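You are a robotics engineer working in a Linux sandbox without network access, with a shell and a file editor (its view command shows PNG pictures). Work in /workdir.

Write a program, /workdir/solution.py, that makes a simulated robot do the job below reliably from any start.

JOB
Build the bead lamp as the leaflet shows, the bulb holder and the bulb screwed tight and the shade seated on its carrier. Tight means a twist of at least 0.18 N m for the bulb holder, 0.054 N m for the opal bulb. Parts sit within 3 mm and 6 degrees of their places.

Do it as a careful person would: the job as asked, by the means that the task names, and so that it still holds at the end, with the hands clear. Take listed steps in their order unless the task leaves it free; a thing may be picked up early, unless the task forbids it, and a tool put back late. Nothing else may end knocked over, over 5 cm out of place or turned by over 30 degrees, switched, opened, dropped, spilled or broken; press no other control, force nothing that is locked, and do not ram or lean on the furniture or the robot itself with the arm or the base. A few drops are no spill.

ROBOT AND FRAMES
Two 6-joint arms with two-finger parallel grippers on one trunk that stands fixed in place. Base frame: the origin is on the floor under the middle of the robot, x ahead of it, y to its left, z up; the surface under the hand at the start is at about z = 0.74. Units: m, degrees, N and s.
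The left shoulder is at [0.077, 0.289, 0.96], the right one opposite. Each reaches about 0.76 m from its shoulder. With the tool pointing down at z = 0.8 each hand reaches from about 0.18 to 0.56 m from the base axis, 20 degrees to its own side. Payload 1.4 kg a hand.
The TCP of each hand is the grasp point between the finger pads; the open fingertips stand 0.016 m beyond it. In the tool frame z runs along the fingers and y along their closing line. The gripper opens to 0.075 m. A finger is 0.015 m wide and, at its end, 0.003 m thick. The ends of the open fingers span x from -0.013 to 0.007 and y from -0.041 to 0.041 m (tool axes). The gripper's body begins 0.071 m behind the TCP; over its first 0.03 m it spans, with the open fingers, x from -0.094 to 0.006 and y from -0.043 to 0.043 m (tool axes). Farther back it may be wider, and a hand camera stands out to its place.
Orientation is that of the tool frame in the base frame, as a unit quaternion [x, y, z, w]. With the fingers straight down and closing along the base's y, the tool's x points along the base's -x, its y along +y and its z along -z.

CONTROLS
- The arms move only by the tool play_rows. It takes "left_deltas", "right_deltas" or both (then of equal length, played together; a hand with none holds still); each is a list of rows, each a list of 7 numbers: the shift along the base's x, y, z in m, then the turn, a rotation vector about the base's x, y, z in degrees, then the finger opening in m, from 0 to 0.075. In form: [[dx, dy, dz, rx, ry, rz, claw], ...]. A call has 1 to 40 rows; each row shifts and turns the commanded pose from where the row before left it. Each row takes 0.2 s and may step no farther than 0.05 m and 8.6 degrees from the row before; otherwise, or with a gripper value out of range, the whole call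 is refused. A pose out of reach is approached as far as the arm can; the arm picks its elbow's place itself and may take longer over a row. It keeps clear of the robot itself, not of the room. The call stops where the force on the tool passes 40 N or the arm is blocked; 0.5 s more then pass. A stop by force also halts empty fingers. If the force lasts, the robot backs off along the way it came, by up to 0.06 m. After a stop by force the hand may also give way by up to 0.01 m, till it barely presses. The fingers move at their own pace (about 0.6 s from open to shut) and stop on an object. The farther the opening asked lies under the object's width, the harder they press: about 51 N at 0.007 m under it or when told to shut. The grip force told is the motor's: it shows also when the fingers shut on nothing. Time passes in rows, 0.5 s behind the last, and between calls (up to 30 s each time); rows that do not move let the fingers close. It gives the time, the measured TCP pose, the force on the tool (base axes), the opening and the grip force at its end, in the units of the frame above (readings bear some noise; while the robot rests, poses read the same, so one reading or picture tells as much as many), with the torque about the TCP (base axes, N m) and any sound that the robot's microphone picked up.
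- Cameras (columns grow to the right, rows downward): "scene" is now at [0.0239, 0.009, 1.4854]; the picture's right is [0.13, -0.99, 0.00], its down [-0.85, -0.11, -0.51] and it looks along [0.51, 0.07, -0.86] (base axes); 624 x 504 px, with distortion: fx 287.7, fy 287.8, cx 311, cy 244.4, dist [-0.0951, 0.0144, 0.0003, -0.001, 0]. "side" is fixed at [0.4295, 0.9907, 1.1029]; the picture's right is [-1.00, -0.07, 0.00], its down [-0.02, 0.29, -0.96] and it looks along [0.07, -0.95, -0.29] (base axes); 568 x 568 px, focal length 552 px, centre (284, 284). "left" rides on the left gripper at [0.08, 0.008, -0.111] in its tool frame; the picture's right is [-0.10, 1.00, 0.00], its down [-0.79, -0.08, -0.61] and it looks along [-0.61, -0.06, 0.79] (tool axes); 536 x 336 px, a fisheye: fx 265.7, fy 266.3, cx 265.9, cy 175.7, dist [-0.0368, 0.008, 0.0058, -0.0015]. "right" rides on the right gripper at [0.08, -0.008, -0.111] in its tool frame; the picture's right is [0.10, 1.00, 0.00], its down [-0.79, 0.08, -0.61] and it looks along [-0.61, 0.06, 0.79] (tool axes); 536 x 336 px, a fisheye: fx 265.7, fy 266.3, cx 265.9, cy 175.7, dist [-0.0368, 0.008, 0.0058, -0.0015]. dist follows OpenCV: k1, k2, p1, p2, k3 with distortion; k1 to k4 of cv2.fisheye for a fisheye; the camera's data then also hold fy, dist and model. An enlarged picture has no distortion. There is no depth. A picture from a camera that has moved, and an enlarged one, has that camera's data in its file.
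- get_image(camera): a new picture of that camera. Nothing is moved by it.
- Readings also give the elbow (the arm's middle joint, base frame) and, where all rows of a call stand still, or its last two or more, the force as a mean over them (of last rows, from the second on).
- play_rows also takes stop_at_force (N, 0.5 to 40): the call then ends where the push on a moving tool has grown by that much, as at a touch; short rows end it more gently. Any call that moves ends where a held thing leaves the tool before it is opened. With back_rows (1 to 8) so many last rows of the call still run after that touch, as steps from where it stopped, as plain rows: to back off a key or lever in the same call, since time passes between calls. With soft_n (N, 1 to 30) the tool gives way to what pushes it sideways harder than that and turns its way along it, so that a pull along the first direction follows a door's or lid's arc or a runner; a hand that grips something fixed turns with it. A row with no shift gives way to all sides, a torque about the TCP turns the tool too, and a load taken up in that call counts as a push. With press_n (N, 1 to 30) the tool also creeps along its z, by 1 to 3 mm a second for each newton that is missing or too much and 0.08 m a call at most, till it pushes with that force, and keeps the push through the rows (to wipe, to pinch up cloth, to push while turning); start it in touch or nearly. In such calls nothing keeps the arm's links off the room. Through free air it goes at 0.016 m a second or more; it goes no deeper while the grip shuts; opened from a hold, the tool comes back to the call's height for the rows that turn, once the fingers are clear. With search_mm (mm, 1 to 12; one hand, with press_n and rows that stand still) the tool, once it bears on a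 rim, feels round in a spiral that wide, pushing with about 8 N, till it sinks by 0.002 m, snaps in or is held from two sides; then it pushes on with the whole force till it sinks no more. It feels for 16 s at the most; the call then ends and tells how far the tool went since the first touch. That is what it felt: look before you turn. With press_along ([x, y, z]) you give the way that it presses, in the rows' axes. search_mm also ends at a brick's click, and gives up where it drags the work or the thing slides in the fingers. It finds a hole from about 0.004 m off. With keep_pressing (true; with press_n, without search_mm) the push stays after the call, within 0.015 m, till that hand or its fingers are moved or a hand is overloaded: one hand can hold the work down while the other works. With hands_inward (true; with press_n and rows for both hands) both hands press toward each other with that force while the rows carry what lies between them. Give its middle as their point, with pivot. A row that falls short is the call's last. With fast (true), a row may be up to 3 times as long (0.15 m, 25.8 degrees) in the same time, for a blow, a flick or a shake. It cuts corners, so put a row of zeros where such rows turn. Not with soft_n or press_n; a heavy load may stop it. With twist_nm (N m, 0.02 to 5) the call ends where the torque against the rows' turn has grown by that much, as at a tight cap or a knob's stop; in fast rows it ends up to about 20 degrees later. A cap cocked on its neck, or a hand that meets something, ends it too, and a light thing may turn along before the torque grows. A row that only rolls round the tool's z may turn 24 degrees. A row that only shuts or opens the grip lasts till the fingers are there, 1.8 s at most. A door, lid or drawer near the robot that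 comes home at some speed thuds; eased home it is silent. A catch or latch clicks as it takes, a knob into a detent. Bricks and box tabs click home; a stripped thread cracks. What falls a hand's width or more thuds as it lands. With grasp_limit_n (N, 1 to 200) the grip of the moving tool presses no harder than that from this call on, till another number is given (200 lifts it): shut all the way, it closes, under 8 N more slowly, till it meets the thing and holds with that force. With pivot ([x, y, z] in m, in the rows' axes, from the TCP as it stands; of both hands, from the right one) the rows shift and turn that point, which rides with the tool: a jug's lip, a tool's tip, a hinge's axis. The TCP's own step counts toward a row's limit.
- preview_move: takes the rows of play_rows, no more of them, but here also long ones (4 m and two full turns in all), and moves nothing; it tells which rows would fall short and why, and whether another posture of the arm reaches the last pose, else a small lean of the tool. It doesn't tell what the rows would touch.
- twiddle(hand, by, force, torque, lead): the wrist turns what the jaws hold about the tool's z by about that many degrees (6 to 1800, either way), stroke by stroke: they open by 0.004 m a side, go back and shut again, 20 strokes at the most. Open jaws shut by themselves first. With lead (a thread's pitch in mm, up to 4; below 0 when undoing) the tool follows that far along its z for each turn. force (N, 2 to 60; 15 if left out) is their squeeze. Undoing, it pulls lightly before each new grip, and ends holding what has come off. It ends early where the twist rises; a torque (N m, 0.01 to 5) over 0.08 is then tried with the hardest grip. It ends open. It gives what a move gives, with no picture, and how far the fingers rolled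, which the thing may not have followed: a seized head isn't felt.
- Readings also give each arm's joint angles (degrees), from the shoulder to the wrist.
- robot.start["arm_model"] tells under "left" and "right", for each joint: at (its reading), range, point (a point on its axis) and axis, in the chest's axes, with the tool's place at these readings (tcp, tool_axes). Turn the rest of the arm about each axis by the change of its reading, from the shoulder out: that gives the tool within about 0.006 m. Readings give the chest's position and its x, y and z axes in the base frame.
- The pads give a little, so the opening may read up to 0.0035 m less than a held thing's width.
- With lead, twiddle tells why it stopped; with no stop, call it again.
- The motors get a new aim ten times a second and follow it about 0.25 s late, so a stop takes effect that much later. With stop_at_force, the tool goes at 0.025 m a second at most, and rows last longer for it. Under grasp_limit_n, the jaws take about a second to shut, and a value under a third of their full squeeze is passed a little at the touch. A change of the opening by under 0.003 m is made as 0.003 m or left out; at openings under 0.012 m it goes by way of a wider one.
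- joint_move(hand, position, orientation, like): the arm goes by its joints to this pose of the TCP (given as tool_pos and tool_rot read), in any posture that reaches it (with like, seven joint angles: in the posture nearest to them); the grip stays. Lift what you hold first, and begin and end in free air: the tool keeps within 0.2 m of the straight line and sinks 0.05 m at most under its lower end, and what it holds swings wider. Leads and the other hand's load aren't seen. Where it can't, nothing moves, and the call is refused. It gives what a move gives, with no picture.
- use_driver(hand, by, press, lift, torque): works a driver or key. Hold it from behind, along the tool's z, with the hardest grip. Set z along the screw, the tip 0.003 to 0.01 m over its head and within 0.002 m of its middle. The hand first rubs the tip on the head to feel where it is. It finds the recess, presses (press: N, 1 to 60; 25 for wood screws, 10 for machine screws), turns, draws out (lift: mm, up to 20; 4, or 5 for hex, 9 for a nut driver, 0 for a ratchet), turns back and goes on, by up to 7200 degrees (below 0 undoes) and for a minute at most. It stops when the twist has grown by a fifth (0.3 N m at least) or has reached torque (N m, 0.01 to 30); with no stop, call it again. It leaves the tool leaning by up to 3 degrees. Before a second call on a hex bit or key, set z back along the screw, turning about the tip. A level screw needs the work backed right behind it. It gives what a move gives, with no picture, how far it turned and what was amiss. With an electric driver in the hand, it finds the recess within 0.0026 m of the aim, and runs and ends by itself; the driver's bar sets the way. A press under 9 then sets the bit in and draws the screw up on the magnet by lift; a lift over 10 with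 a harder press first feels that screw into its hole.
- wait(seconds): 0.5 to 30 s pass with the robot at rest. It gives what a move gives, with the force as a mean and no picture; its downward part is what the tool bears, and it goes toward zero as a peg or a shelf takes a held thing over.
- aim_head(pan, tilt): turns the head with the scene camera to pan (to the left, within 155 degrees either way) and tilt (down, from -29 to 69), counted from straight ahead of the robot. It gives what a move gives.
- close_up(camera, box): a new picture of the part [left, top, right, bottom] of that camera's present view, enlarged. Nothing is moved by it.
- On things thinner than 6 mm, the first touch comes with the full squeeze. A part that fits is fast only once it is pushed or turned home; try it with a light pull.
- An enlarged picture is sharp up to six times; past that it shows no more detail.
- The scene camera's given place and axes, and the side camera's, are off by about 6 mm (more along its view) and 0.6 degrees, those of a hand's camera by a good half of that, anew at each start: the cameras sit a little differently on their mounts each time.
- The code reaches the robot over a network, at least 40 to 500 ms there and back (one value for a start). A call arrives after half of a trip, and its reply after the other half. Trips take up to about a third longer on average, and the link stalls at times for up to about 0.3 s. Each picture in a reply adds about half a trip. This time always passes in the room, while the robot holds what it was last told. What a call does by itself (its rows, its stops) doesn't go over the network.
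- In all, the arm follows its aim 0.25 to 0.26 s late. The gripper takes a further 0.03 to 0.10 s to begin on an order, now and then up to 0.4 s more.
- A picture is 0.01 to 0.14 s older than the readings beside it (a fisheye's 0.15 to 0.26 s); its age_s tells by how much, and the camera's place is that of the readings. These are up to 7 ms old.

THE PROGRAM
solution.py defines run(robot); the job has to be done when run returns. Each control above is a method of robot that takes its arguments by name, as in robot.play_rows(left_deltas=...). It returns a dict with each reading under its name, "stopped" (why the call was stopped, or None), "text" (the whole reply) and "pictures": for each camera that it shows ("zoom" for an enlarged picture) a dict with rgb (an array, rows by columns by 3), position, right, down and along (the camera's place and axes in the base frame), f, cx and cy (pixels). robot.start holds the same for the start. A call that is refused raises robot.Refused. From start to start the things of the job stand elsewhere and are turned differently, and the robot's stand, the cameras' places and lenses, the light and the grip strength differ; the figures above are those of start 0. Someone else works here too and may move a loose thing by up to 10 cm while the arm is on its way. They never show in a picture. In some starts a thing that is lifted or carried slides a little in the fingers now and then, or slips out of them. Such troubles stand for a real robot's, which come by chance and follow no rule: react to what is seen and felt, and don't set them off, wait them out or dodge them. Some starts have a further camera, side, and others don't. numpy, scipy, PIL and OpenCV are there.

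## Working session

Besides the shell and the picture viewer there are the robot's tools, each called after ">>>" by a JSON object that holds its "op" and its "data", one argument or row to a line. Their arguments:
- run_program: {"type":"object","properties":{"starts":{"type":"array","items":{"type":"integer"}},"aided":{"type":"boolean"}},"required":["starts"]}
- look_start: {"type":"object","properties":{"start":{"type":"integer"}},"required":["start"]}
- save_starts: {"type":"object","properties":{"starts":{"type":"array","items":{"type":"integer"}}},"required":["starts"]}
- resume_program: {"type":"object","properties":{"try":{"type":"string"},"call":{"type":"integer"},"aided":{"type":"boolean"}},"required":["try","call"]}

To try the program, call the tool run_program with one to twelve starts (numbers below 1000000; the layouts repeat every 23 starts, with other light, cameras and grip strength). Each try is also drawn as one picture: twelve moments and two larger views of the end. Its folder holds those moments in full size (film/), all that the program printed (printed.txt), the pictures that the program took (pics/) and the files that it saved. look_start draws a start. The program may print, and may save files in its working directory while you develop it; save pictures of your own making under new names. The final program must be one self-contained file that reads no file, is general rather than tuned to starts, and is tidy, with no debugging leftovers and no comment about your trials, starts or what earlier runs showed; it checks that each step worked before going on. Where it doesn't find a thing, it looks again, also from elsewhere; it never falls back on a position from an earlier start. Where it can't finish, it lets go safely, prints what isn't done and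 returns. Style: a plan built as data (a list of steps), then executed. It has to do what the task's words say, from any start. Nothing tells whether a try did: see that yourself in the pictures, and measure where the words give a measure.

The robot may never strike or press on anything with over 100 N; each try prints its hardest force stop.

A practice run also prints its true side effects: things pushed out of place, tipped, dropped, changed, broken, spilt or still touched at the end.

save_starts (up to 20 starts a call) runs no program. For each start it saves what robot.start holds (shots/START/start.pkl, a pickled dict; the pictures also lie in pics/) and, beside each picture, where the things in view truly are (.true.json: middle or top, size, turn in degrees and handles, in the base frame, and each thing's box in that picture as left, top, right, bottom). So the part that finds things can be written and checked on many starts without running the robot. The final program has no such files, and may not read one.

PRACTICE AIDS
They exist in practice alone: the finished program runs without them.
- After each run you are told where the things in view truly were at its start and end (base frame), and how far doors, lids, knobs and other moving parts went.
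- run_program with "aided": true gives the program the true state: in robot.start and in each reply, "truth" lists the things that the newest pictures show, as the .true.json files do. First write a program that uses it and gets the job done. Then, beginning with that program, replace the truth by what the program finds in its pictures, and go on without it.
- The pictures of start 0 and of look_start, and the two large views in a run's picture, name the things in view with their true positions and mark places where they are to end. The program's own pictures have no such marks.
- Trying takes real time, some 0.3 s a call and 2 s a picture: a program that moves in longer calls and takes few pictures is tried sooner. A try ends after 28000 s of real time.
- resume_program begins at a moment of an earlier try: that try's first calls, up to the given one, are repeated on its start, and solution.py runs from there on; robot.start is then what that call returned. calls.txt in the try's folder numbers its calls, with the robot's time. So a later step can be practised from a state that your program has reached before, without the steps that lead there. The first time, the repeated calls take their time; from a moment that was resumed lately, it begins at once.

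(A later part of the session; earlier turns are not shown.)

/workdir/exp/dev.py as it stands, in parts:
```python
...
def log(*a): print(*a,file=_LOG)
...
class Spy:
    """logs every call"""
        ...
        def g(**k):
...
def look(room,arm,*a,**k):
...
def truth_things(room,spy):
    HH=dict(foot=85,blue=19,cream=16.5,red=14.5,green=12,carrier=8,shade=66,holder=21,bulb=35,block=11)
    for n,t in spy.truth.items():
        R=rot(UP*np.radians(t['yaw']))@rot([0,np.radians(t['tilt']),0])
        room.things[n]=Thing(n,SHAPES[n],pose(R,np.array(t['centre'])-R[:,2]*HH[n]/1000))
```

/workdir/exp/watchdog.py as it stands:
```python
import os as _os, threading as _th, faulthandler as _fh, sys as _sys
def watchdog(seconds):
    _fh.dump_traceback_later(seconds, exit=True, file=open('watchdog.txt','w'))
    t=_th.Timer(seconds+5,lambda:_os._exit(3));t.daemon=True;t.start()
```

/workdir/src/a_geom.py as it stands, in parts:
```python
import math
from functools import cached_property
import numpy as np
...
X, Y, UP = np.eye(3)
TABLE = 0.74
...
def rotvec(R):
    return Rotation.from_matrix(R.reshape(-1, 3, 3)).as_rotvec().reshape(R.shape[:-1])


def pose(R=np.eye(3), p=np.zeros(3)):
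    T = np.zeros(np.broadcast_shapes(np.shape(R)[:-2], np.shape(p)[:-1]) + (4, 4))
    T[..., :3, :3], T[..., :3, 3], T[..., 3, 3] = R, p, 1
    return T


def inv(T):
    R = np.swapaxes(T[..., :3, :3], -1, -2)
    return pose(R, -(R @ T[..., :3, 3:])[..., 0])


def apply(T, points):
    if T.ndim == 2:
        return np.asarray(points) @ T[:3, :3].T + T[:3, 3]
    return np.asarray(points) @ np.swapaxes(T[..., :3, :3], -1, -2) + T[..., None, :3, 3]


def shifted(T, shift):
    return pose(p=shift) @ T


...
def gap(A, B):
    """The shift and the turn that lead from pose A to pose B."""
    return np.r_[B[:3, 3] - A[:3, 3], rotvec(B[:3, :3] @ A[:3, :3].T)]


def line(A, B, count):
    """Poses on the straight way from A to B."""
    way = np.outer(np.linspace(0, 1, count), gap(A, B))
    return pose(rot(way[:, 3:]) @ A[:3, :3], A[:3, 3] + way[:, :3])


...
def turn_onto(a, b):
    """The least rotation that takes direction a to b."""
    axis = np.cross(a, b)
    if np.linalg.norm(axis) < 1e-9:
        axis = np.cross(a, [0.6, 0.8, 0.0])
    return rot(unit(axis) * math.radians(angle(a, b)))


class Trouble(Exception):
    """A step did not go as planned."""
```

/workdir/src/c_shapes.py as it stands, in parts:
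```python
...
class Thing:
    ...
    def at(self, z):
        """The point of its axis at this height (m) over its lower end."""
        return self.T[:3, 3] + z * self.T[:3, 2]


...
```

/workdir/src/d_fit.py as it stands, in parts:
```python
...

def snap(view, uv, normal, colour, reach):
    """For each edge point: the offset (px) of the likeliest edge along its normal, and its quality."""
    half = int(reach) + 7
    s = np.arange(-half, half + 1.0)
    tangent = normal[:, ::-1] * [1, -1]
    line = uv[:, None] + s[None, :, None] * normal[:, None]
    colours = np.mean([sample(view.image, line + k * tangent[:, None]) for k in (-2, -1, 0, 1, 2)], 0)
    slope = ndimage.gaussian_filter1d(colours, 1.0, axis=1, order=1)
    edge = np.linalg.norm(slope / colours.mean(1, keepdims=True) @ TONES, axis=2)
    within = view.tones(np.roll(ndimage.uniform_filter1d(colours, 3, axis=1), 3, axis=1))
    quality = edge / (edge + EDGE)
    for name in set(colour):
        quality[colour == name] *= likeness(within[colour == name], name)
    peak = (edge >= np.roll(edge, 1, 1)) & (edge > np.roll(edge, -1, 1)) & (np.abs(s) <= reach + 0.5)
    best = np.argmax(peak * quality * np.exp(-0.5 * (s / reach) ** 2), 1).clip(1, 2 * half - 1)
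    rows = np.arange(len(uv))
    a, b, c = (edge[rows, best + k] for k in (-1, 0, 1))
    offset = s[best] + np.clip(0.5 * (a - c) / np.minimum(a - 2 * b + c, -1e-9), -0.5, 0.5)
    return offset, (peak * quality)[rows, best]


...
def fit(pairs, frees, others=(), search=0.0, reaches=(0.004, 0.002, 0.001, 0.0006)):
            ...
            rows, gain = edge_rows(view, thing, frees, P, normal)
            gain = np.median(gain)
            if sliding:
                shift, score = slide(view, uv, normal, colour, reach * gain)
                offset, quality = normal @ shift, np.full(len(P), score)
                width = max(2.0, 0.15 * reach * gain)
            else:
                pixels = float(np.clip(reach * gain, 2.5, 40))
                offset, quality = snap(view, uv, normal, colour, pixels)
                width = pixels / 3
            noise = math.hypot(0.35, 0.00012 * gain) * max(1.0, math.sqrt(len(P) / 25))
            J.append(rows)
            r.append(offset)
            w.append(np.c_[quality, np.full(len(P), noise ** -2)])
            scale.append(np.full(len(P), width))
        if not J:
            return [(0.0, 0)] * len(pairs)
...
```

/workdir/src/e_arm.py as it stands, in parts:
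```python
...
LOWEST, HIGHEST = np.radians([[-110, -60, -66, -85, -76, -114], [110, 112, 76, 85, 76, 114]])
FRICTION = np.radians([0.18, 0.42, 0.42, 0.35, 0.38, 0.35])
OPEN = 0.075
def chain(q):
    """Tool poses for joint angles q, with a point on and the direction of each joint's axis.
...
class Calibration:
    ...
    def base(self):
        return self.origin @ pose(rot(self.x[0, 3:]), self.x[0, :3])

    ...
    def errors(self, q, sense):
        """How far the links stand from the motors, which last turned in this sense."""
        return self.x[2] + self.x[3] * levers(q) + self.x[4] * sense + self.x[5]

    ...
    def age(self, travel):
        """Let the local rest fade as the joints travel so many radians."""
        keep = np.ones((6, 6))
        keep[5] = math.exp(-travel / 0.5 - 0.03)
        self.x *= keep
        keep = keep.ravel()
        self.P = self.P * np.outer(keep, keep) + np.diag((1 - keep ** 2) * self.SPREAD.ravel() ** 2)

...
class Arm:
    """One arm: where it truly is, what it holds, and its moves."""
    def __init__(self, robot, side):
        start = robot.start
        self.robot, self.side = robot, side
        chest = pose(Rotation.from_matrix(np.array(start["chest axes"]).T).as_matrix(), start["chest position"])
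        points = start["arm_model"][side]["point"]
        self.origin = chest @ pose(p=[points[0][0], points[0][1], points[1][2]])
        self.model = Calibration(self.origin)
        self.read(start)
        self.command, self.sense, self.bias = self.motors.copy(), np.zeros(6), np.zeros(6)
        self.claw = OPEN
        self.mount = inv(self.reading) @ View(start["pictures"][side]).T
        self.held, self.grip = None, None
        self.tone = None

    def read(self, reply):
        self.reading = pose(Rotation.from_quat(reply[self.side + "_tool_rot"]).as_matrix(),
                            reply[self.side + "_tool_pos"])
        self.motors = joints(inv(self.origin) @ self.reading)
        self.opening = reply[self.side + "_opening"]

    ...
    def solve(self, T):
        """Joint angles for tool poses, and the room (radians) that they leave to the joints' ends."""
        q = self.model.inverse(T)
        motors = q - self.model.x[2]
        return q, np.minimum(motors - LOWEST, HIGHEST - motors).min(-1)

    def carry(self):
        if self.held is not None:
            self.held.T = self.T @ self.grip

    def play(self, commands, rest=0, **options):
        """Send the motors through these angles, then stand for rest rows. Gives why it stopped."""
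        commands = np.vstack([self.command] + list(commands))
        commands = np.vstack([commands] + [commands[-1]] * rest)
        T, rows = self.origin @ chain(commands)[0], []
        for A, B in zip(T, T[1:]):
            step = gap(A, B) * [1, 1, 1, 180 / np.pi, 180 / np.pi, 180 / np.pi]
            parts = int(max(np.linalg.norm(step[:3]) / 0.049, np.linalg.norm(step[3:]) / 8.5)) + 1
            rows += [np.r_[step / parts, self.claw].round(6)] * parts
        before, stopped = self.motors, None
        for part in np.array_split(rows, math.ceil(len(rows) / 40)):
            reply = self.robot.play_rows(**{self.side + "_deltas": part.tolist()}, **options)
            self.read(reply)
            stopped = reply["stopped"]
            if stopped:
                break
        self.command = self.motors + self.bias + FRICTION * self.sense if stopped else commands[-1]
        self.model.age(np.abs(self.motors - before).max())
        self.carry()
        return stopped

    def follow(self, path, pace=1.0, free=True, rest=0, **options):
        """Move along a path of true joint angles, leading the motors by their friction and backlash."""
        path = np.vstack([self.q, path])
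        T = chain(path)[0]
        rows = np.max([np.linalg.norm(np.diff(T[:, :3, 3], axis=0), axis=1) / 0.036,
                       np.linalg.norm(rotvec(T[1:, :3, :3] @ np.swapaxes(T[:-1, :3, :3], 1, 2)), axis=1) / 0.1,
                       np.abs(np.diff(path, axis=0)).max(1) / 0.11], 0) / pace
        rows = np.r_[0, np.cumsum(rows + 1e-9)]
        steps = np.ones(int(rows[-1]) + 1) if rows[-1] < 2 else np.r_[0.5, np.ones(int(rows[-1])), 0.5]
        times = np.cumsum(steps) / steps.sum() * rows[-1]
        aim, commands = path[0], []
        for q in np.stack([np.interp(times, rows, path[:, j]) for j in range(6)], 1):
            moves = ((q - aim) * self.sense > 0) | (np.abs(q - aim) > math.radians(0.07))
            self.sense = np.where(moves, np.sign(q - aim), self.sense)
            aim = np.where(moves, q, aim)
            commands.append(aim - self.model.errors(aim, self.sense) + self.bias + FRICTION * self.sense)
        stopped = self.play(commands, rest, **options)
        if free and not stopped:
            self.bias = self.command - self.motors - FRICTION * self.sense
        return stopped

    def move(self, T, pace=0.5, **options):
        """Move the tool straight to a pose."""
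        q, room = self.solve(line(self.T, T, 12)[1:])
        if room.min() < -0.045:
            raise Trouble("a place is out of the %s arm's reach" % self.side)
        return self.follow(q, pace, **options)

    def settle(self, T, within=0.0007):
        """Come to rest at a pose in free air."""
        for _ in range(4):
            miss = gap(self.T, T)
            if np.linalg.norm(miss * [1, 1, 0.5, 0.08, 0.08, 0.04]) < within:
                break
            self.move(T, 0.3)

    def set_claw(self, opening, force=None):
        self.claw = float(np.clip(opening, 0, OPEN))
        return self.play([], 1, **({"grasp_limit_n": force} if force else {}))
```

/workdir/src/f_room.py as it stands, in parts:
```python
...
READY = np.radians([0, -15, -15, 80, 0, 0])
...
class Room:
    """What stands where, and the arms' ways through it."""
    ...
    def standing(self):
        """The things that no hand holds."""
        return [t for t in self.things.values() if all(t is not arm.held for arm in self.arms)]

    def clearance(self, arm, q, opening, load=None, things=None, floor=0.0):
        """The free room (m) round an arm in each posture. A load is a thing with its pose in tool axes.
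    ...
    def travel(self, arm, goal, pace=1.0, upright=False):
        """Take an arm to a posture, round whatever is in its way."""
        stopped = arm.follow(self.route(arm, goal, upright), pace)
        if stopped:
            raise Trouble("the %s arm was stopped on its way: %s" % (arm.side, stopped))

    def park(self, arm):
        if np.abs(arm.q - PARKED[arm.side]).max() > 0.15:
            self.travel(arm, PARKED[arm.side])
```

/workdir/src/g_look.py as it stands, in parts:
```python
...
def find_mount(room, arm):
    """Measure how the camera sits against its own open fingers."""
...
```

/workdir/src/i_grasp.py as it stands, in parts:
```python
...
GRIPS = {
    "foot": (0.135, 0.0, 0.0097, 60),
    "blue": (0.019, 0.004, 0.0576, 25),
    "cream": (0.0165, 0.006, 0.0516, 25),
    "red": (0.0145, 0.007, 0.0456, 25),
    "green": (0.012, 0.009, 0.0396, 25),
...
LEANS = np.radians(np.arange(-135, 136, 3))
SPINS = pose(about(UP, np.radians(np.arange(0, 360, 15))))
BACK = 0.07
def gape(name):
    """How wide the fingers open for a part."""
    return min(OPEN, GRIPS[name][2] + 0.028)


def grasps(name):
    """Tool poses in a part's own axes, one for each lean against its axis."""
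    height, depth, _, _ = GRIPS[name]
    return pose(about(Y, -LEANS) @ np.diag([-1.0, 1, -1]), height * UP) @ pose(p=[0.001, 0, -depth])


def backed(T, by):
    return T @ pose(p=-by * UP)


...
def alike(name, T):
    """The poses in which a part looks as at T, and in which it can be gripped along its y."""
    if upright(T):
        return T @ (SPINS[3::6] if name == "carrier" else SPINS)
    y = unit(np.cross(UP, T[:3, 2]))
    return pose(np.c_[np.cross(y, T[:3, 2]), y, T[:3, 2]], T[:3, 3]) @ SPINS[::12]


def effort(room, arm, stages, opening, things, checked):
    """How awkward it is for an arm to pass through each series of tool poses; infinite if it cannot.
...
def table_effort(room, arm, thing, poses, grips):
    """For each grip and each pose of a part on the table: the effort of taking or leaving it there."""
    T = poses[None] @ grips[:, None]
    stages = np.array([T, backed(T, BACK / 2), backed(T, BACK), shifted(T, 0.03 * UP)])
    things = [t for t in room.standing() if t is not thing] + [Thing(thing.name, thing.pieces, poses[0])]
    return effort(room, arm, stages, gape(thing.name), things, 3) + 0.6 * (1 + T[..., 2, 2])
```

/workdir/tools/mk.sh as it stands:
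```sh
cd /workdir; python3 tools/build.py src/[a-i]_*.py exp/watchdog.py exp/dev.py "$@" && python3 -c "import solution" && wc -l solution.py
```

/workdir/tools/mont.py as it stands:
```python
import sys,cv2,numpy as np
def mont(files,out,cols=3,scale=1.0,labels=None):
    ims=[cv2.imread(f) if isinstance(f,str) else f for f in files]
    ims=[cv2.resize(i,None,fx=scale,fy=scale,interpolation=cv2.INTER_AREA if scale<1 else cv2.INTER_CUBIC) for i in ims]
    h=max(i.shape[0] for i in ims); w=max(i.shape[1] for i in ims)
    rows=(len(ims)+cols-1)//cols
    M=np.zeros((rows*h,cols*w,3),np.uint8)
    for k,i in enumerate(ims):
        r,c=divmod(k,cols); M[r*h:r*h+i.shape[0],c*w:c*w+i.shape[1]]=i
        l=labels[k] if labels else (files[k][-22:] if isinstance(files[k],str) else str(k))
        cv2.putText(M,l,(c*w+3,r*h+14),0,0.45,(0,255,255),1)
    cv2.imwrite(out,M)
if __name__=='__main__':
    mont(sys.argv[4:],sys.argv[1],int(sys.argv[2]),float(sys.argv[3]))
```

View /workdir/view/a.png

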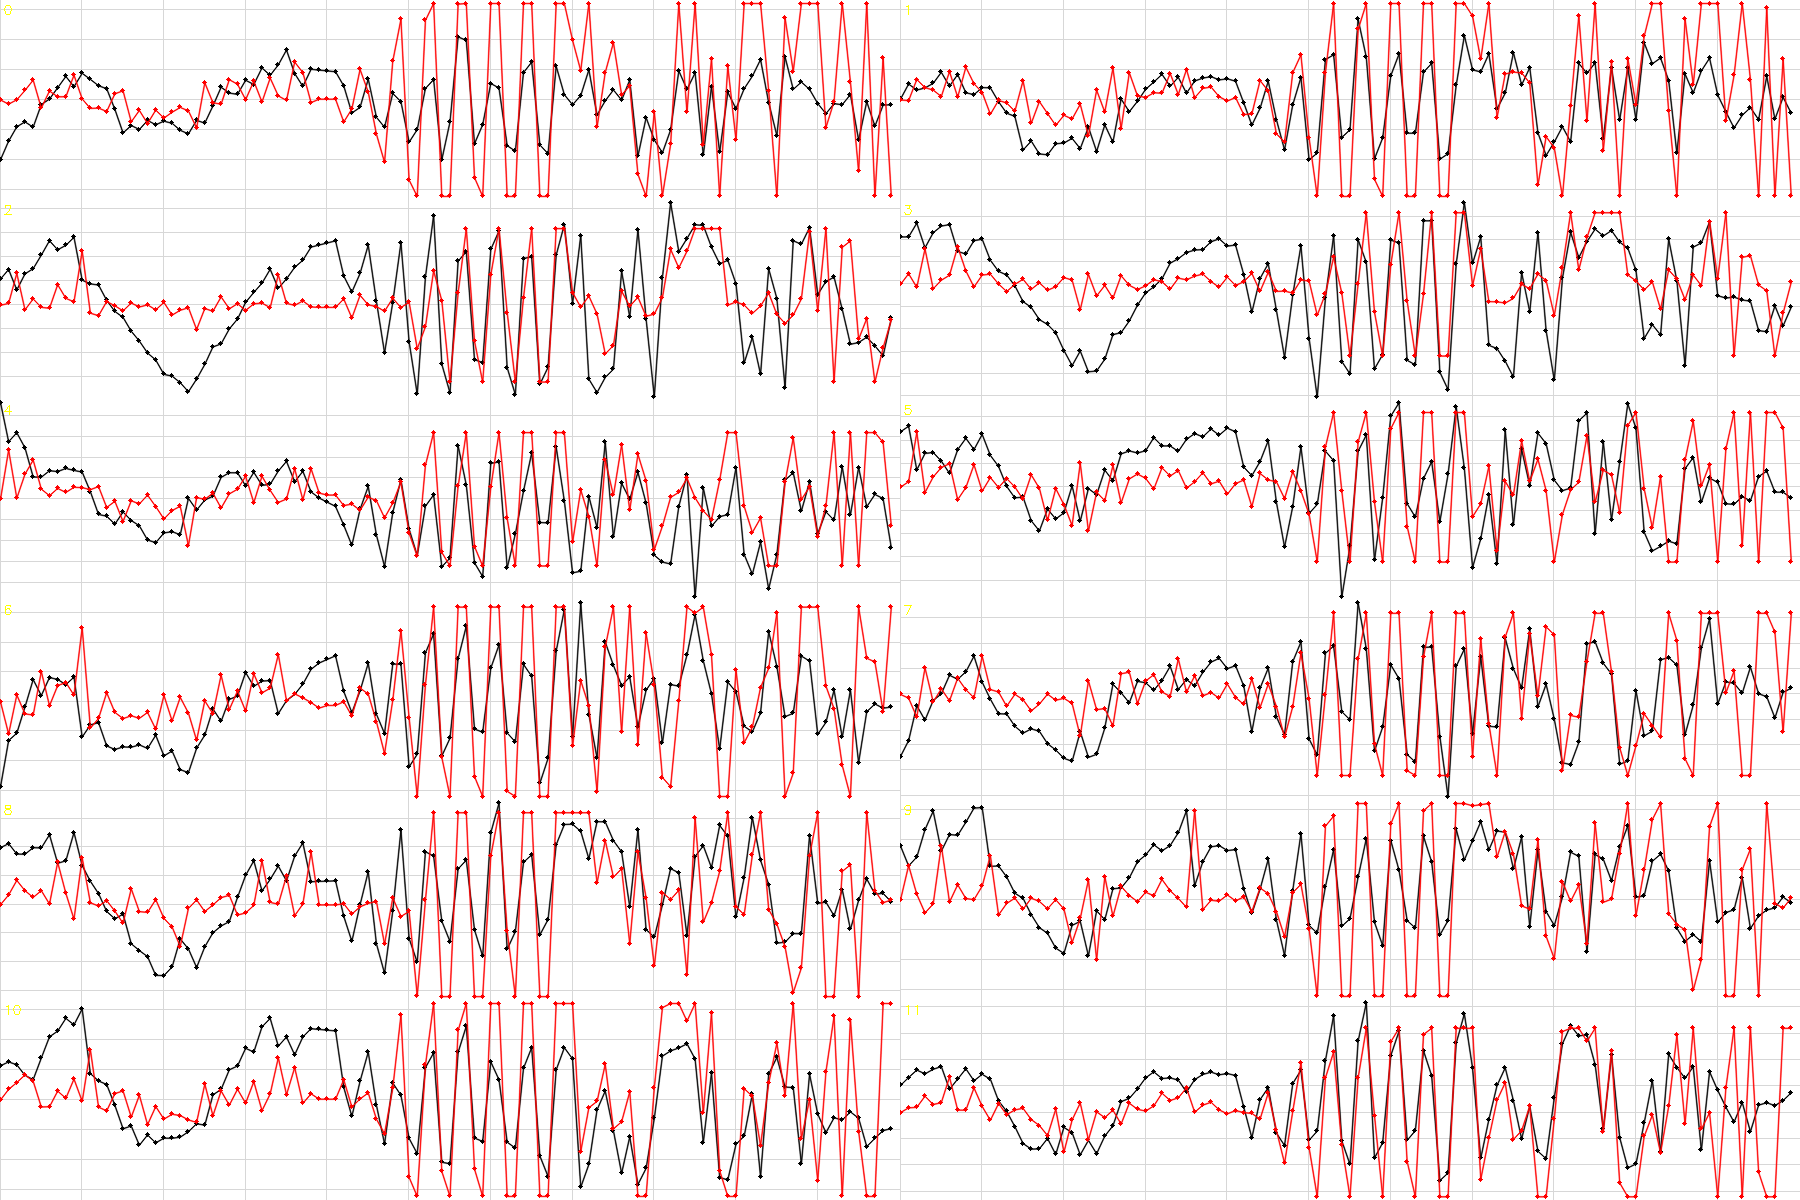

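```bash
cd /workdir; python3 - <<'E'
p='/workdir/src/e_arm.py';t=open(p).read()
t=t.replace("FRICTION = np.radians([0.18, 0.42, 0.42, 0.35, 0.38, 0.35])","FRICTION = np.radians([0.22, 0.58, 0.38, 0.33, 0.42, 0.42])\nSTIFFNESS = np.array([80, 80, 80, 40, 10, 10.0])")
t=t.replace("        self.claw = OPEN\n","        self.claw, self.push = OPEN, np.zeros(6)\n")
old=t[t.index("        self.command = self.motors + self.bias + FRICTION * self.sense if stopped"):t.index("    def set_claw")]
new='''        self.command = self.motors + self.bias + FRICTION * self.sense if stopped else commands[-1]
        self.model.age(np.abs(self.motors - before).max())
        self.carry()
        return stopped

    def jacobian(self, q, point=None):
        """How a point of the tool (the TCP if none) shifts and the tool turns with each joint."""
        T, points, axes = chain(q)
        point = T[:3, 3] if point is None else apply(inv(self.model.base), point)
        return np.kron(np.eye(2), self.model.base[:3, :3]) @ np.r_[np.cross(axes, point - points).T, axes.T]

    def follow(self, path, pace=1.0, push=None, free=True, rest=1, **options):
        """Move along a path of true joint angles, leading the motors by their friction and backlash.

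        push is the force and torque that the tool comes to exert on the way. In free
        air the motors' lag at the end is noted, to be allowed for in the next move."""
        path = np.vstack([self.q, path])
        T = chain(path)[0]
        rows = np.max([np.linalg.norm(np.diff(T[:, :3, 3], axis=0), axis=1) / 0.036,
                       np.linalg.norm(rotvec(T[1:, :3, :3] @ np.swapaxes(T[:-1, :3, :3], 1, 2)), axis=1) / 0.1,
                       np.abs(np.diff(path, axis=0)).max(1) / 0.11], 0) / pace
        rows = np.r_[0, np.cumsum(rows + 1e-9)]
        old, new = self.push, self.push if push is None else np.r_[push, np.zeros(6 - len(push))]
        count = int(max(rows[-1], np.linalg.norm(new - old) / 1.5))
        steps = np.ones(count + 1) if count < 2 else np.r_[0.5, np.ones(count), 0.5]
        times = np.cumsum(steps) / steps.sum()
        lag = self.command - self.motors - self.bias - old @ self.jacobian(path[0]) / STIFFNESS
        resting = (np.abs(lag) < 1.6 * FRICTION) & (old == new).all()
        aim, commands = path[0], []
        for time in times:
            q = np.array([np.interp(time * rows[-1], rows, path[:, j]) for j in range(6)])
            moves = (q - aim) * self.sense > np.where(resting, 0.0005, 0)
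            moves |= np.abs(q - aim) > 0.0022
            resting &= ~moves
            self.sense, aim = np.where(moves, np.sign(q - aim), self.sense), np.where(moves, q, aim)
            lead = FRICTION * self.sense + (old + time * (new - old)) @ self.jacobian(q) / STIFFNESS
            commands.append(np.where(resting, self.command, aim - self.model.errors(aim, self.sense) + self.bias + lead))
        self.push = new
        stopped = self.play(commands, rest, **options)
        if free and not stopped:
            error = self.command - self.motors - lead - self.bias
            self.bias += np.where(resting, 0, error - np.clip(error / 2, -0.0025, 0.0025))
        return stopped

    def move(self, T, pace=0.5, **options):
        """Move the tool straight to a pose."""
        q, spare = self.solve(line(self.T, T, 12)[1:])
        if spare.min() < -0.045:
            raise Trouble("a place is out of the %s arm's reach" % self.side)
        return self.follow(q, pace, **options)

    def settle(self, T, within=0.0007, point=None):
        """Bring a point of the tool over its place at pose T. Each joint that moves adds
        an error of its own, so as few as will do are moved."""
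        weights = np.array([1, 1, 0.3, 0.04, 0.04, 0.015])
        point = pose(p=np.zeros(3) if point is None else apply(inv(self.T), point))
        for _ in range(5):
            q, now = self.q, self.T @ point
            miss = weights * gap(now, T @ point)
            if np.linalg.norm(miss) < within:
                break
            if np.linalg.norm(miss) > 0.005:
                self.move(T, 0.4)
                continue
            J = weights[:, None] * self.jacobian(q, now[:3, 3])
            best, step = 0.8 * miss @ miss, None
            for used in itertools.product((0, 1), repeat=6):
                noise = (J * used * 0.3 * (FRICTION + 0.003)) ** 2
                dq = np.linalg.solve((J * used).T @ (J * used) + 1e-5 * np.eye(6), (J * used).T @ miss)
                expected = ((miss - J @ dq) ** 2).sum() + noise.sum()
                if expected < best:
                    best, step = expected, dq
            if step is None:
                break
            self.follow([q + step], 0.3)

'''
t=t.replace(old,new);open(p,'w').write(t)
p='/workdir/src/a_geom.py';t=open(p).read()
t=t.replace('import math\n','import itertools\nimport math\n');open(p,'w').write(t)
p='/workdir/src/d_fit.py';t=open(p).read()
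t=t.replace('def snap(view, uv, normal, colour, reach):','def snap(view, uv, normal, colour, reach, inset):')
t=t.replace('''    """For each edge point: the offset (px) of the likeliest edge along its normal, and its quality."""
    half = int(reach) + 7''','''    """For each edge point: the offset (px) of the likeliest edge along its normal, and its quality.

    The thing's own colour is looked for inset pixels inside the edge."""
    half = int(reach) + inset + 4''')
t=t.replace("3, axis=1), 3, axis=1))","3, axis=1), inset, axis=1))")
t=t.replace("snap(view, uv, normal, colour, pixels)","snap(view, uv, normal, colour, pixels, max(3, int(0.0017 * gain)))")
open(p,'w').write(t)

p='/workdir/exp/dev.py';t=open(p).read()
t+='''
SERVO=[]
_play=Arm.play
def _play2(self,*a,**k):
    r=_play(self,*a,**k);l=self.robot.last
    SERVO.append((self.robot.n,self.side,self.command.copy(),self.motors.copy(),l.get(self.side+'_mean force') or l[self.side+'_force'],l[self.side+'_moment'],self.bias.copy(),self.sense.copy(),self.push.copy(),r))
    if len(SERVO)%10==0: _pk.dump(SERVO,open('servo.pkl','wb'))
    return r
Arm.play=_play2
MM=np.array([1e3,1e3,1e3,57.3,57.3,57.3])
def save(room,name):
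    d=dict(n=room.robot.n,things={n:t.T for n,t in room.things.items()},lamp=[t.name for t in room.lamp],front=room.front,
      arms=[dict({k:v for k,v in a.__dict__.items() if k not in('robot','model','held')},x=a.model.x,P=a.model.P,held=a.held and a.held.name) for a in room.arms])
    _pk.dump(d,open(name+'.pkl','wb'));log('SAVED',name,room.robot.n)
'''
open(p,'w').write(t)
E
cat > exp/prims.py <<'E'
def pick(room,arm,thing,leans):
    G=grasps(thing.name);P=alike(thing.name,thing.T)
    c=table_effort(room,arm,thing,P,G)+leans[:,None]
    i,j=np.unravel_index(c.argmin(),c.shape);log('pick',thing.name,arm.side,'lean',np.degrees(LEANS[i]),'cost',c[i,j])
    if not np.isfinite(c[i,j]): raise Trouble('no grasp')
    rel=inv(thing.T)@P[j]@G[i]
    arm.claw=OPEN
    room.travel(arm,arm.solve(backed(thing.T@rel,BACK))[0])
    look(room,arm,{thing.name:0.004})
    arm.claw=gape(thing.name);arm.move(backed(thing.T@rel,0.03),rest=2)
    look(room,arm,{thing.name:0.002})
    T=thing.T@rel
    arm.move(T,0.3);log('miss',gap(arm.T,T)*MM);arm.settle(T,0.0012);log('miss',gap(arm.T,T)*MM)
    arm.set_claw(0,GRIPS[thing.name][3]);
    arm.held=thing;arm.grip=inv(arm.T)@thing.T
    T=arm.T
    if thing.name=='foot': arm.move(T,push=7.5*UP,free=False);log('loaded',gap(T,arm.T)*MM)
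    arm.move(shifted(T,0.03*UP),0.4,rest=2);log('lifted',gap(T,arm.T)*MM)
    look(room,arm,slip=0.004,close=apply(thing.T,thing.dots)*2-thing.centre if thing.name!='foot' else None)
def rod_effort(room,arm,thing,grips,spins=SPINS):
    foot=room.things['foot'];top=pose(p=foot.at(0.17))
    T=(top@spins)[None]@grips[:,None]
    st=np.array([shifted(T,0.012*UP),shifted(T,-0.03*UP),backed(shifted(T,-0.03*UP),0.04),shifted(T,0.03*UP)])
    return effort(room,arm,st,gape(thing.name),[t for t in room.standing() if t is not thing],3)+0.6*(1+T[...,2,2]),T
def aligned(thing,point):
    return pose(turn_onto(thing.axis,UP)@thing.T[:3,:3],point)
def hover(room,arm,height=0.174):
    thing=arm.held;foot=room.things['foot']
    c,T=rod_effort(room,arm,thing,inv(arm.grip)[None]);j=c[0].argmin();log('place cost',c[0,j])
    room.travel(arm,arm.solve(shifted(T[0,j],0.03*UP))[0]);arm.play([],1)
    close=lambda:np.vstack([apply(thing.T,thing.dots),foot.at(0.08)])
    sh=look(room,arm,{'foot':0.006},slip=0.003,close=close())
    if sh.get('foot',0)<0.5: raise Trouble('no foot')
    arm.move(aligned(thing,foot.at(height+0.006))@inv(arm.grip),0.3,rest=2)
    look(room,arm,{'foot':0.001},slip=0.001,close=close())
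    goal=aligned(thing,foot.at(height));log('align',gap(thing.T,goal)*MM)
    arm.move(goal@inv(arm.grip),0.15,rest=2);log('align',gap(thing.T,goal)*MM)
    arm.settle(goal@inv(arm.grip),0.0006,thing.at(0));log('align',gap(thing.T,goal)*MM)
def thread(room,arm,seat):
    thing=arm.held;foot=room.things['foot']
    close=lambda:np.vstack([apply(thing.T,thing.dots),foot.at(0.08)])
    hover(room,arm)
    for k in range(5):
        goal=aligned(thing,foot.at(0.158))
        arm.move(goal@inv(arm.grip),0.08,free=False,rest=2);g=gap(thing.T,goal);log('entered',g*MM)
        look(room,arm,{'foot':0.001},slip=0.002,close=close());g=gap(thing.T,goal);log('entered',g*MM)
        if g[2]>-0.007: break
        goal=aligned(thing,foot.at(0.174));arm.move(goal@inv(arm.grip),0.3);arm.settle(goal@inv(arm.grip),0.0006,thing.at(0));log('align',gap(thing.T,goal)*MM)
    else: raise Trouble('not in')
    hs=np.arange(0.16,seat,-0.002);Ts=np.array([aligned(thing,foot.at(h))@inv(arm.grip) for h in hs])
    q,spare=arm.solve(Ts);free=room.clearance(arm,q,gape(thing.name),things=[foot]);ok=np.cumprod((free>0)&(spare>0)).sum()
    h=hs[max(ok-1,0)];log('down to',h,'seat',seat)
    goal=aligned(thing,foot.at(h));arm.move(goal@inv(arm.grip),0.25,free=False);log('down',gap(thing.T,goal)*MM)
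    arm.held=None;arm.set_claw(gape(thing.name));thing.T=aligned(thing,foot.at(seat));room.lamp.append(thing)
    arm.move(backed(arm.T,0.04),rest=2)
    look(room,arm,{'foot':0.002})
def begin(robot):
    robot=Spy(robot);room=Room(robot)
    for a in room.arms: log('mount',find_mount(room,a))
    for a in room.arms: a.follow(np.linspace(a.q,np.r_[a.q[0],READY[1:]],8)[1:]);room.park(a)
    robot.aim_head(pan=5,tilt=60);robot.get_image(camera='scene')
    truth_things(room,robot);room.lamp=[room.things['foot']]
    return room
def move_foot(room,R,site):
    foot=room.things['foot'];site=np.array(site+[TABLE]);G=grasps('foot')
    pick(room,R,foot,table_effort(room,R,foot,alike('foot',pose(p=site)),G).min(1))
    P=alike('foot',pose(p=site));c=table_effort(room,R,foot,P,inv(R.grip)[None])[0];goal=P[c.argmin()]
    room.travel(R,R.solve(shifted(goal@inv(R.grip),0.03*UP))[0],0.5,True);R.play([],1)
    look(room,R,slip=0.003)
    T=aligned(foot,site)@inv(R.grip)
    R.move(shifted(T,0.004*UP),0.2);log('over',gap(T,R.T)*MM)
    R.move(T,0.2,push=[0,0,0],free=False);log('down',gap(T,R.T)*MM)
    R.held=None;R.set_claw(0.04);log('open',gap(T,R.T)*MM);foot.T=aligned(foot,foot.T[:3,3]*[1,1,0]+TABLE*UP)
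    R.move(backed(R.T,0.03),rest=2);look(room,R,{'foot':0.006});room.park(R);save(room,'foot')
E
cat > exp/e1.py <<'E'
def run(robot):
    watchdog(600)
    room=begin(robot);R,L=room.arms
    try:
        move_foot(room,R,[0.335,-0.11])
        seat=0.0185
        for n,H in(('blue',.038),('cream',.033),('red',.029),('green',.024),('carrier',.015)):
            t=room.things[n]
            pick(room,L,t,rod_effort(room,L,t,grasps(n))[0].min(1));thread(room,L,seat);seat+=H;save(room,n)
        room.park(L);save(room,'stack')
    except Trouble as e: print('Trouble',e)
    room.robot.get_image(camera='scene')
E
sh tools/mk.sh exp/prims.py exp/e1.py
```

```text
1211 solution.py
```

>>> {"op": "run_program", "data": {
  "starts": [6],
  "aided": true
}}

```text
start 6: the program ran to its end; ended at 122 s after 65 calls; force stops 0; side effects: none; picture: runs/009_start6/film.png
truly, at the start (base frame, m): weighted lamp foot middle [0.45, 0.12, 0.825], turned -90.0 degrees; blue lamp bead middle [0.288, 0.27, 0.759], turned 71.0 degrees; cream lamp bead middle [0.404, 0.233, 0.756], turned -7.0 degrees; red lamp bead middle [0.564, 0.26, 0.754], turned -97.0 degrees; green lamp bead middle [0.327, 0.068, 0.752], turned -104.0 degrees; brass shade carrier middle [0.4, 0.512, 0.748], turned -142.0 degrees; coiled rope shade middle [0.562, -0.247, 0.806], turned 131.0 degrees; bulb holder middle [0.582, 0.069, 0.753], turned -178.0 degrees; opal bulb middle [0.556, -0.062, 0.757], turned 22.0 degrees; drilled bulb block middle [0.47, -0.03, 0.751], turned -90.0 degrees
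truly, at the end (base frame, m): weighted lamp foot middle [0.333, -0.111, 0.825], turned -106.0 degrees; blue lamp bead middle [0.333, -0.111, 0.781], turned 73.0 degrees; cream lamp bead middle [0.415, 0.168, 0.756], turned 3.0 degrees; red lamp bead middle [0.564, 0.26, 0.754], turned -97.0 degrees; green lamp bead middle [0.327, 0.068, 0.752], turned -104.0 degrees; brass shade carrier middle [0.4, 0.512, 0.748], turned -142.0 degrees; coiled rope shade middle [0.562, -0.247, 0.806], turned 131.0 degrees; bulb holder middle [0.582, 0.069, 0.753], turned -178.0 degrees; opal bulb middle [0.556, -0.062, 0.757], turned 22.0 degrees; drilled bulb block middle [0.47, -0.03, 0.751], turned -90.0 degrees; leaflet middle [0.735, 0.372, 0.873], turned -86.0 degrees
Trouble the left arm was stopped on its way: stopped in row 5 (left hand): the held thing left the tool; the commanded pose is now the measured one
```

```bash
cd /workdir; cut -c1-300 runs/009_start6/log.txt | sed -n 8,120p; cd runs/009_start6;  rm -f ../../view/a.png; python3 ../../tools/mont.py ../../view/a.png 2 0.8 look008.jpg look009.jpg look010.jpg look011.jpg look012.jpg look015.jpg
```

```text
pick foot right lean 33.0 cost 0.7207175170269264
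  #9 t=22.5 play_rows r rows=22  [0.4233, 0.0924, 0.9351] F [-3.6, -4.7, -2.1] M [-0.01, 0.02, 0.04] open 0.075 0.1  
look1 right {'holder': 0.16, 'red': 0.93, 'blue': 0.63, 'bulb': 0.0, 'carrier': 0.09, 'cream': 0.85, 'foot': 0.88} hand [-0.46  1.99  2.14] [-0.59 -1.67  1.11] moved {'foot': [2.1, -1.1, 0.0]} cpu 0.5
  #11 t=25.4 play_rows r rows=6  [0.4408, 0.1018, 0.8995] F [-5.3, -5.4, -1.0] M [-0.08, 0.0, 0.0] open 0.038 0.1  
look2 right {'holder': 0.19, 'red': 0.79, 'blue': 0.65, 'bulb': 0.33, 'carrier': 0.08, 'cream': 0.78, 'foot': 0.91} hand [ 1.04 -1.81 -0.35] [-0.08 -0.01 -0.12] moved {} cpu 0.7
  #13 t=28.5 play_rows r rows=6  [0.4509, 0.1207, 0.8735] F [0.7, 0.2, -0.2] M [-0.08, 0.04, 0.01] open 0.038 0.1  
miss [-0.33 -2.52 -0.77 -0.1   0.17  0.2 ]
  #14 t=29.6 play_rows r rows=2  [0.4506, 0.1191, 0.8723] F [-2.1, -2.1, 0.7] M [0.02, 0.04, 0.03] open 0.038 0.1  
miss [-0.04 -0.92  0.43  0.43 -0.04  0.47]
  #15 t=30.8 play_rows r rows=1 {'grasp_limit_n': 60} [0.4508, 0.1176, 0.872] F [-2.3, -3.6, -0.3] M [0.14, 0.16, 0.04] open 0.0097 57.3  
  #16 t=33.2 play_rows r rows=8  [0.4506, 0.1172, 0.8742] F [0.1, -0.4, -5.8] M [0.15, 0.07, 0.01] open 0.0097 57.1  
loaded [-0.22 -0.39  2.19 -0.17  0.32 -0.24]
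  #17 t=35.1 play_rows r rows=6  [0.4423, 0.1078, 0.8938] F [-4.1, -4.8, -11.9] M [0.14, 0.0, 0.0] open 0.0097 57.0  
lifted [-8.64 -9.68 21.7  -2.5   2.43 -0.01]
look3 right {'holder': 0.19, 'red': 1.0, 'blue': 0.7, 'bulb': 0.27, 'carrier': 0.08, 'cream': 0.89, 'foot': 0.88} hand [-0.48 -1.18 -2.25] [-0.35  0.28  0.08] moved {'foot': [1.2, -0.7, -0.6]} cpu 0.6
  #19 t=42.5 play_rows r rows=28  [0.3277, -0.1139, 0.8944] F [3.4, 3.2, -8.2] M [-0.01, 0.1, 0.06] open 0.0097 56.8  
  #20 t=43.5 play_rows r rows=1  [0.3277, -0.114, 0.8944] F [3.5, 2.3, -8.6] M [-0.04, 0.1, 0.04] open 0.0097 56.9  
look4 right {'shade': 0.93, 'green': 0.88, 'blue': 0.62, 'red': 0.55, 'bulb': 0.39, 'block': 1.0, 'carrier': 0.15, 'cream': 0.5, 'foot': 0.86} hand [-1.53 -1.34 -1.43] [ 0.03  0.1  -0.36] moved {'foot': [-1.4, -1.2, -1.6], 'block': [1.3, -0.9, -0.0]} cpu 0.9
  #22 t=47.1 play_rows r rows=8  [0.3327, -0.1125, 0.8745] F [-0.6, 0.1, -5.9] M [-0.03, 0.09, 0.0] open 0.0097 56.9  
over [ 0.16 -1.7   4.73 -0.    0.14 -0.4 ]
  #23 t=49.5 play_rows r rows=8  [0.3334, -0.111, 0.8705] F [-2.2, -3.8, 4.4] M [0.11, 0.28, -0.02] open 0.0097 57.6  
down [ 1.75 -1.49  0.77  0.14 -0.36 -0.34]
  #24 t=50.6 play_rows r rows=1  [0.3433, -0.1021, 0.8762] F [-1.3, -1.2, 0.9] M [-0.01, 0.15, -0.06] open 0.0395 0.1  
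open [11.6   7.47  6.62  1.95 -3.01 -0.02]
  #25 t=52.6 play_rows r rows=6  [0.3409, -0.1013, 0.9111] F [3.3, 1.6, -0.8] M [0.02, -0.06, 0.06] open 0.0395 0.1  
look5 right {'holder': 0.0, 'shade': 0.95, 'green': 0.85, 'blue': 0.7, 'red': 0.6, 'bulb': 0.36, 'block': 0.96, 'carrier': 0.15, 'cream': 0.44, 'foot': 0.91} hand [0.69 0.3  1.12] [ 0.4  -0.25 -0.22] moved {'foot': [-2.0, -1.4, 0.0]} cpu 1.0
  #27 t=58.4 play_rows r rows=18  [0.1911, -0.406, 1.0046] F [-0.1, 0.6, -2.8] M [-0.03, 0.01, -0.08] open 0.0395 0.1  
SAVED foot 27
pick blue left lean 21.0 cost 0.9749313804664336
  #28 t=64.8 play_rows l rows=26  [0.274, 0.2978, 0.829] F [0.6, -0.6, 1.6] M [0.07, 0.08, 0.04] open 0.075 0.1  
look6 left {'shade': 0.8, 'green': 0.83, 'blue': 1.0, 'red': 0.85, 'bulb': 0.22, 'block': 0.83, 'carrier': 0.0, 'cream': 0.74, 'foot': 1.0} hand [0.22 2.13 6.26] [-0.34 -4.47 -2.47] moved {'foot': [-1.9, -0.9, 0.1], 'blue': [0.9, -2.5, -0.2], 'cream': [1.7, 0.4, 0.1], 'red': [1.2, 1.3, 0.0], 'green'
  #30 t=68.2 play_rows l rows=8  [0.2773, 0.2782, 0.7821] F [-3.7, 1.3, 0.9] M [-0.04, 0.02, -0.05] open 0.075 0.1  
look7 left {'green': 0.8, 'blue': 1.0, 'red': 0.78, 'block': 0.6, 'cream': 0.64, 'foot': 1.0} hand [-1.73 -1.6  -0.99] [-0.09  0.06 -0.13] moved {'blue': [0.2, -1.1, 0.0]} cpu 0.4
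  #32 t=71.1 play_rows l rows=7  [0.2857, 0.2695, 0.7563] F [-0.3, 1.8, 1.2] M [-0.06, 0.03, -0.07] open 0.075 0.0  
miss [-0.42  0.39 -0.27  0.28  0.04 -0.01]
miss [-0.42  0.39 -0.27  0.28  0.04 -0.01]
  #33 t=73.1 play_rows l rows=1 {'grasp_limit_n': 25} [0.2847, 0.27, 0.7548] F [1.3, 1.9, 1.0] M [-0.04, 0.09, -0.03] open 0.0553 21.3  
  #34 t=75.2 play_rows l rows=7  [0.2843, 0.2696, 0.7834] F [0.0, 0.1, -3.6] M [-0.06, -0.08, -0.02] open 0.0553 21.4  
lifted [-1.34 -0.27 28.42  0.28  0.25 -0.1 ]
look8 left {'shade': 0.0, 'green': 0.66, 'blue': 0.87, 'red': 0.86, 'block': 0.57, 'cream': 0.6, 'foot': 0.71} hand [-0.79  0.25 -0.91] [0.06 0.05 0.  ] moved {'blue': [-2.4, 2.2, 2.0], 'green': [-0.1, -1.3, 0.2]} cpu 1.3
place cost 0.16045519700674574
  #37 t=81.7 play_rows l rows=18  [0.3416, -0.1062, 0.9466] F [-4.2, 7.3, -3.7] M [-0.06, -0.01, -0.04] open 0.0553 21.1  
  #38 t=82.7 play_rows l rows=1  [0.3416, -0.1062, 0.9466] F [-4.4, 8.4, -4.0] M [-0.05, 0.05, -0.03] open 0.0553 21.7  
look9 left {'shade': 0.99, 'bulb': 0.28, 'blue': 0.91, 'foot': 0.83, 'block': 0.96} hand [  7.86  -5.81 -11.77] [ 0.41  0.19 -0.25] moved {'foot': [1.8, 0.0, -0.1], 'blue': [7.6, -4.7, -11.3]} cpu 0.6
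  #41 t=86.8 play_rows l rows=9  [0.3366, -0.1043, 0.9332] F [4.3, -6.9, -0.2] M [0.07, -0.01, -0.03] open 0.0553 21.4  
look10 left {'holder': 0.0, 'shade': 0.98, 'bulb': 0.23, 'blue': 0.79, 'block': 1.0, 'foot': 0.87} hand [ 0.18 -0.12  0.02] [ 0.08 -0.16 -0.04] moved {} cpu 0.5
align [ 0.24  0.56 -0.72 -1.08 -0.4  -0.  ]
  #44 t=90.1 play_rows l rows=7  [0.3365, -0.1015, 0.9314] F [3.4, -5.9, 0.7] M [0.08, 0.01, 0.01] open 0.0553 21.5  
align [ 2.33 -0.68  0.74  0.05 -0.13 -0.06]
  #45 t=91.2 play_rows l rows=2  [0.3377, -0.1014, 0.9316] F [0.4, -1.9, -1.1] M [0.05, 0.03, 0.05] open 0.0553 21.7  
  #46 t=92.4 play_rows l rows=2  [0.338, -0.1016, 0.9319] F [-1.0, 2.3, -3.0] M [0.01, -0.04, 0.04] open 0.0553 22.0  
align [ 0.54 -0.6   0.17  0.01  0.65  1.39]
  #47 t=94.9 play_rows l rows=9  [0.3389, -0.1031, 0.9195] F [0.2, -1.6, 0.3] M [0.06, 0.0, 0.03] open 0.0553 21.5  
entered [-0.37  0.66 -3.82  0.49  0.84  0.17]
look11 left {'holder': 0.0, 'shade': 0.97, 'bulb': 0.43, 'blue': 0.77, 'block': 0.97, 'foot': 0.85} hand [ 0.02 -0.19  0.4 ] [-0.09  0.01  0.08] moved {'bulb': [0.8, -0.9, 0.4]} cpu 0.4
entered [-0.35  0.87 -4.19  0.52  0.75  0.05]
down to 0.07999999999999993 seat 0.0185
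  #50 t=99.2 play_rows l rows=12  [0.3384, -0.1046, 0.8439] F [-0.1, -0.7, 1.8] M [0.13, 0.02, -0.04] open 0.0553 21.6  
down [ 0.43  0.24 -6.4   0.23  0.47  0.  ]
  #51 t=100.3 play_rows l rows=1  [0.3403, -0.1073, 0.8446] F [-1.3, -0.3, 1.7] M [0.08, 0.0, 0.05] open 0.075 0.0  
  #52 t=102.3 play_rows l rows=6  [0.3351, -0.0972, 0.8868] F [2.3, -4.9, 0.1] M [-0.02, -0.08, 0.09] open 0.075 0.0  
look12 left {'holder': 0.0, 'shade': 1.0, 'bulb': 0.28, 'blue': 1.0, 'block': 1.0, 'foot': 0.66} hand [-0.27 -0.34  0.73] [-0.08 -0.06 -0.02] moved {'foot': [0.8, -2.3, 0.0], 'blue': [0.8, -2.3, 0.0]} cpu 0.2
SAVED blue 53
pick cream left lean 24.000000000000004 cost 0.5080983087255942
  #54 t=107.2 play_rows l rows=16  [0.3776, 0.2468, 0.8231] F [0.6, -0.5, 2.5] M [0.05, 0.06, 0.05] open 0.075 0.0  
look13 left {'holder': 0.07, 'shade': 1.0, 'green': 0.77, 'blue': 0.29, 'block': 0.93, 'carrier': 0.7, 'cream': 1.0, 'foot': 0.93} hand [ 1.07 -1.42 -0.56] [-0.44  0.   -0.09] moved {'foot': [-1.2, 0.3, -0.0], 'blue': [-1.2, 0.3, -0.0], 'cream': [-1.4, -0.6, 0.1], 'green': [1.5, -0.2, 0.0], 'carrier
  #56 t=110.2 play_rows l rows=6  [0.3881, 0.2391, 0.7813] F [-5.7, 0.8, 0.9] M [-0.02, 0.02, -0.07] open 0.075 0.1  
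look14 left {'holder': 0.18, 'shade': 1.0, 'green': 0.73, 'block': 0.92, 'carrier': 0.73, 'cream': 0.97, 'foot': 0.84} hand [ 0.86 -0.14 -0.2 ] [-0.28 -0.1  -0.06] moved {} cpu 0.2
  #58 t=112.7 play_rows l rows=6  [0.3991, 0.2336, 0.7566] F [-3.3, 1.6, 0.6] M [-0.04, 0.05, -0.02] open 0.075 0.1  
miss [ 1.98  0.57  0.22 -0.01 -0.12 -0.43]
  #59 t=113.9 play_rows l rows=2  [0.402, 0.234, 0.7568] F [-2.8, 0.9, 2.4] M [-0.02, 0.05, 0.0] open 0.075 0.1  
miss [-0.86  0.12 -0.05 -0.32  0.4   0.13]
  #60 t=116.1 play_rows l rows=1 {'grasp_limit_n': 25} [0.4041, 0.2338, 0.7573] F [-1.0, 1.1, 0.3] M [0.0, 0.0, 0.02] open 0.0496 21.7  
  #61 t=118.1 play_rows l rows=6  [0.4009, 0.234, 0.7842] F [0.4, 0.2, -4.0] M [-0.02, -0.05, 0.0] open 0.0496 22.4  
lifted [-2.81  0.37 26.61  0.15  0.63 -0.1 ]
look15 left {'shade': 0.97, 'green': 0.76, 'red': 1.0, 'foot': 0.82, 'cream': 0.83, 'block': 0.95} hand [0.48 0.74 0.92] [ 0.12 -0.11 -0.04] moved {'cream': [-1.1, 2.4, 1.6], 'red': [-0.6, -0.8, -0.1]} cpu 0.4
place cost 0.15176125178657088
  #64 t=121.8 play_rows l rows=16  [0.4357, 0.1325, 0.8468] F [0.7, -1.0, -0.6] M [0.01, 0.02, 0.01] open 0.0179 0.0 stopped in row 5 (left hand): the held thing left the tool; the commanded pose is now the measured one stopped in row 5 (left hand): the held thing left the tool; the commanded pose i
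```

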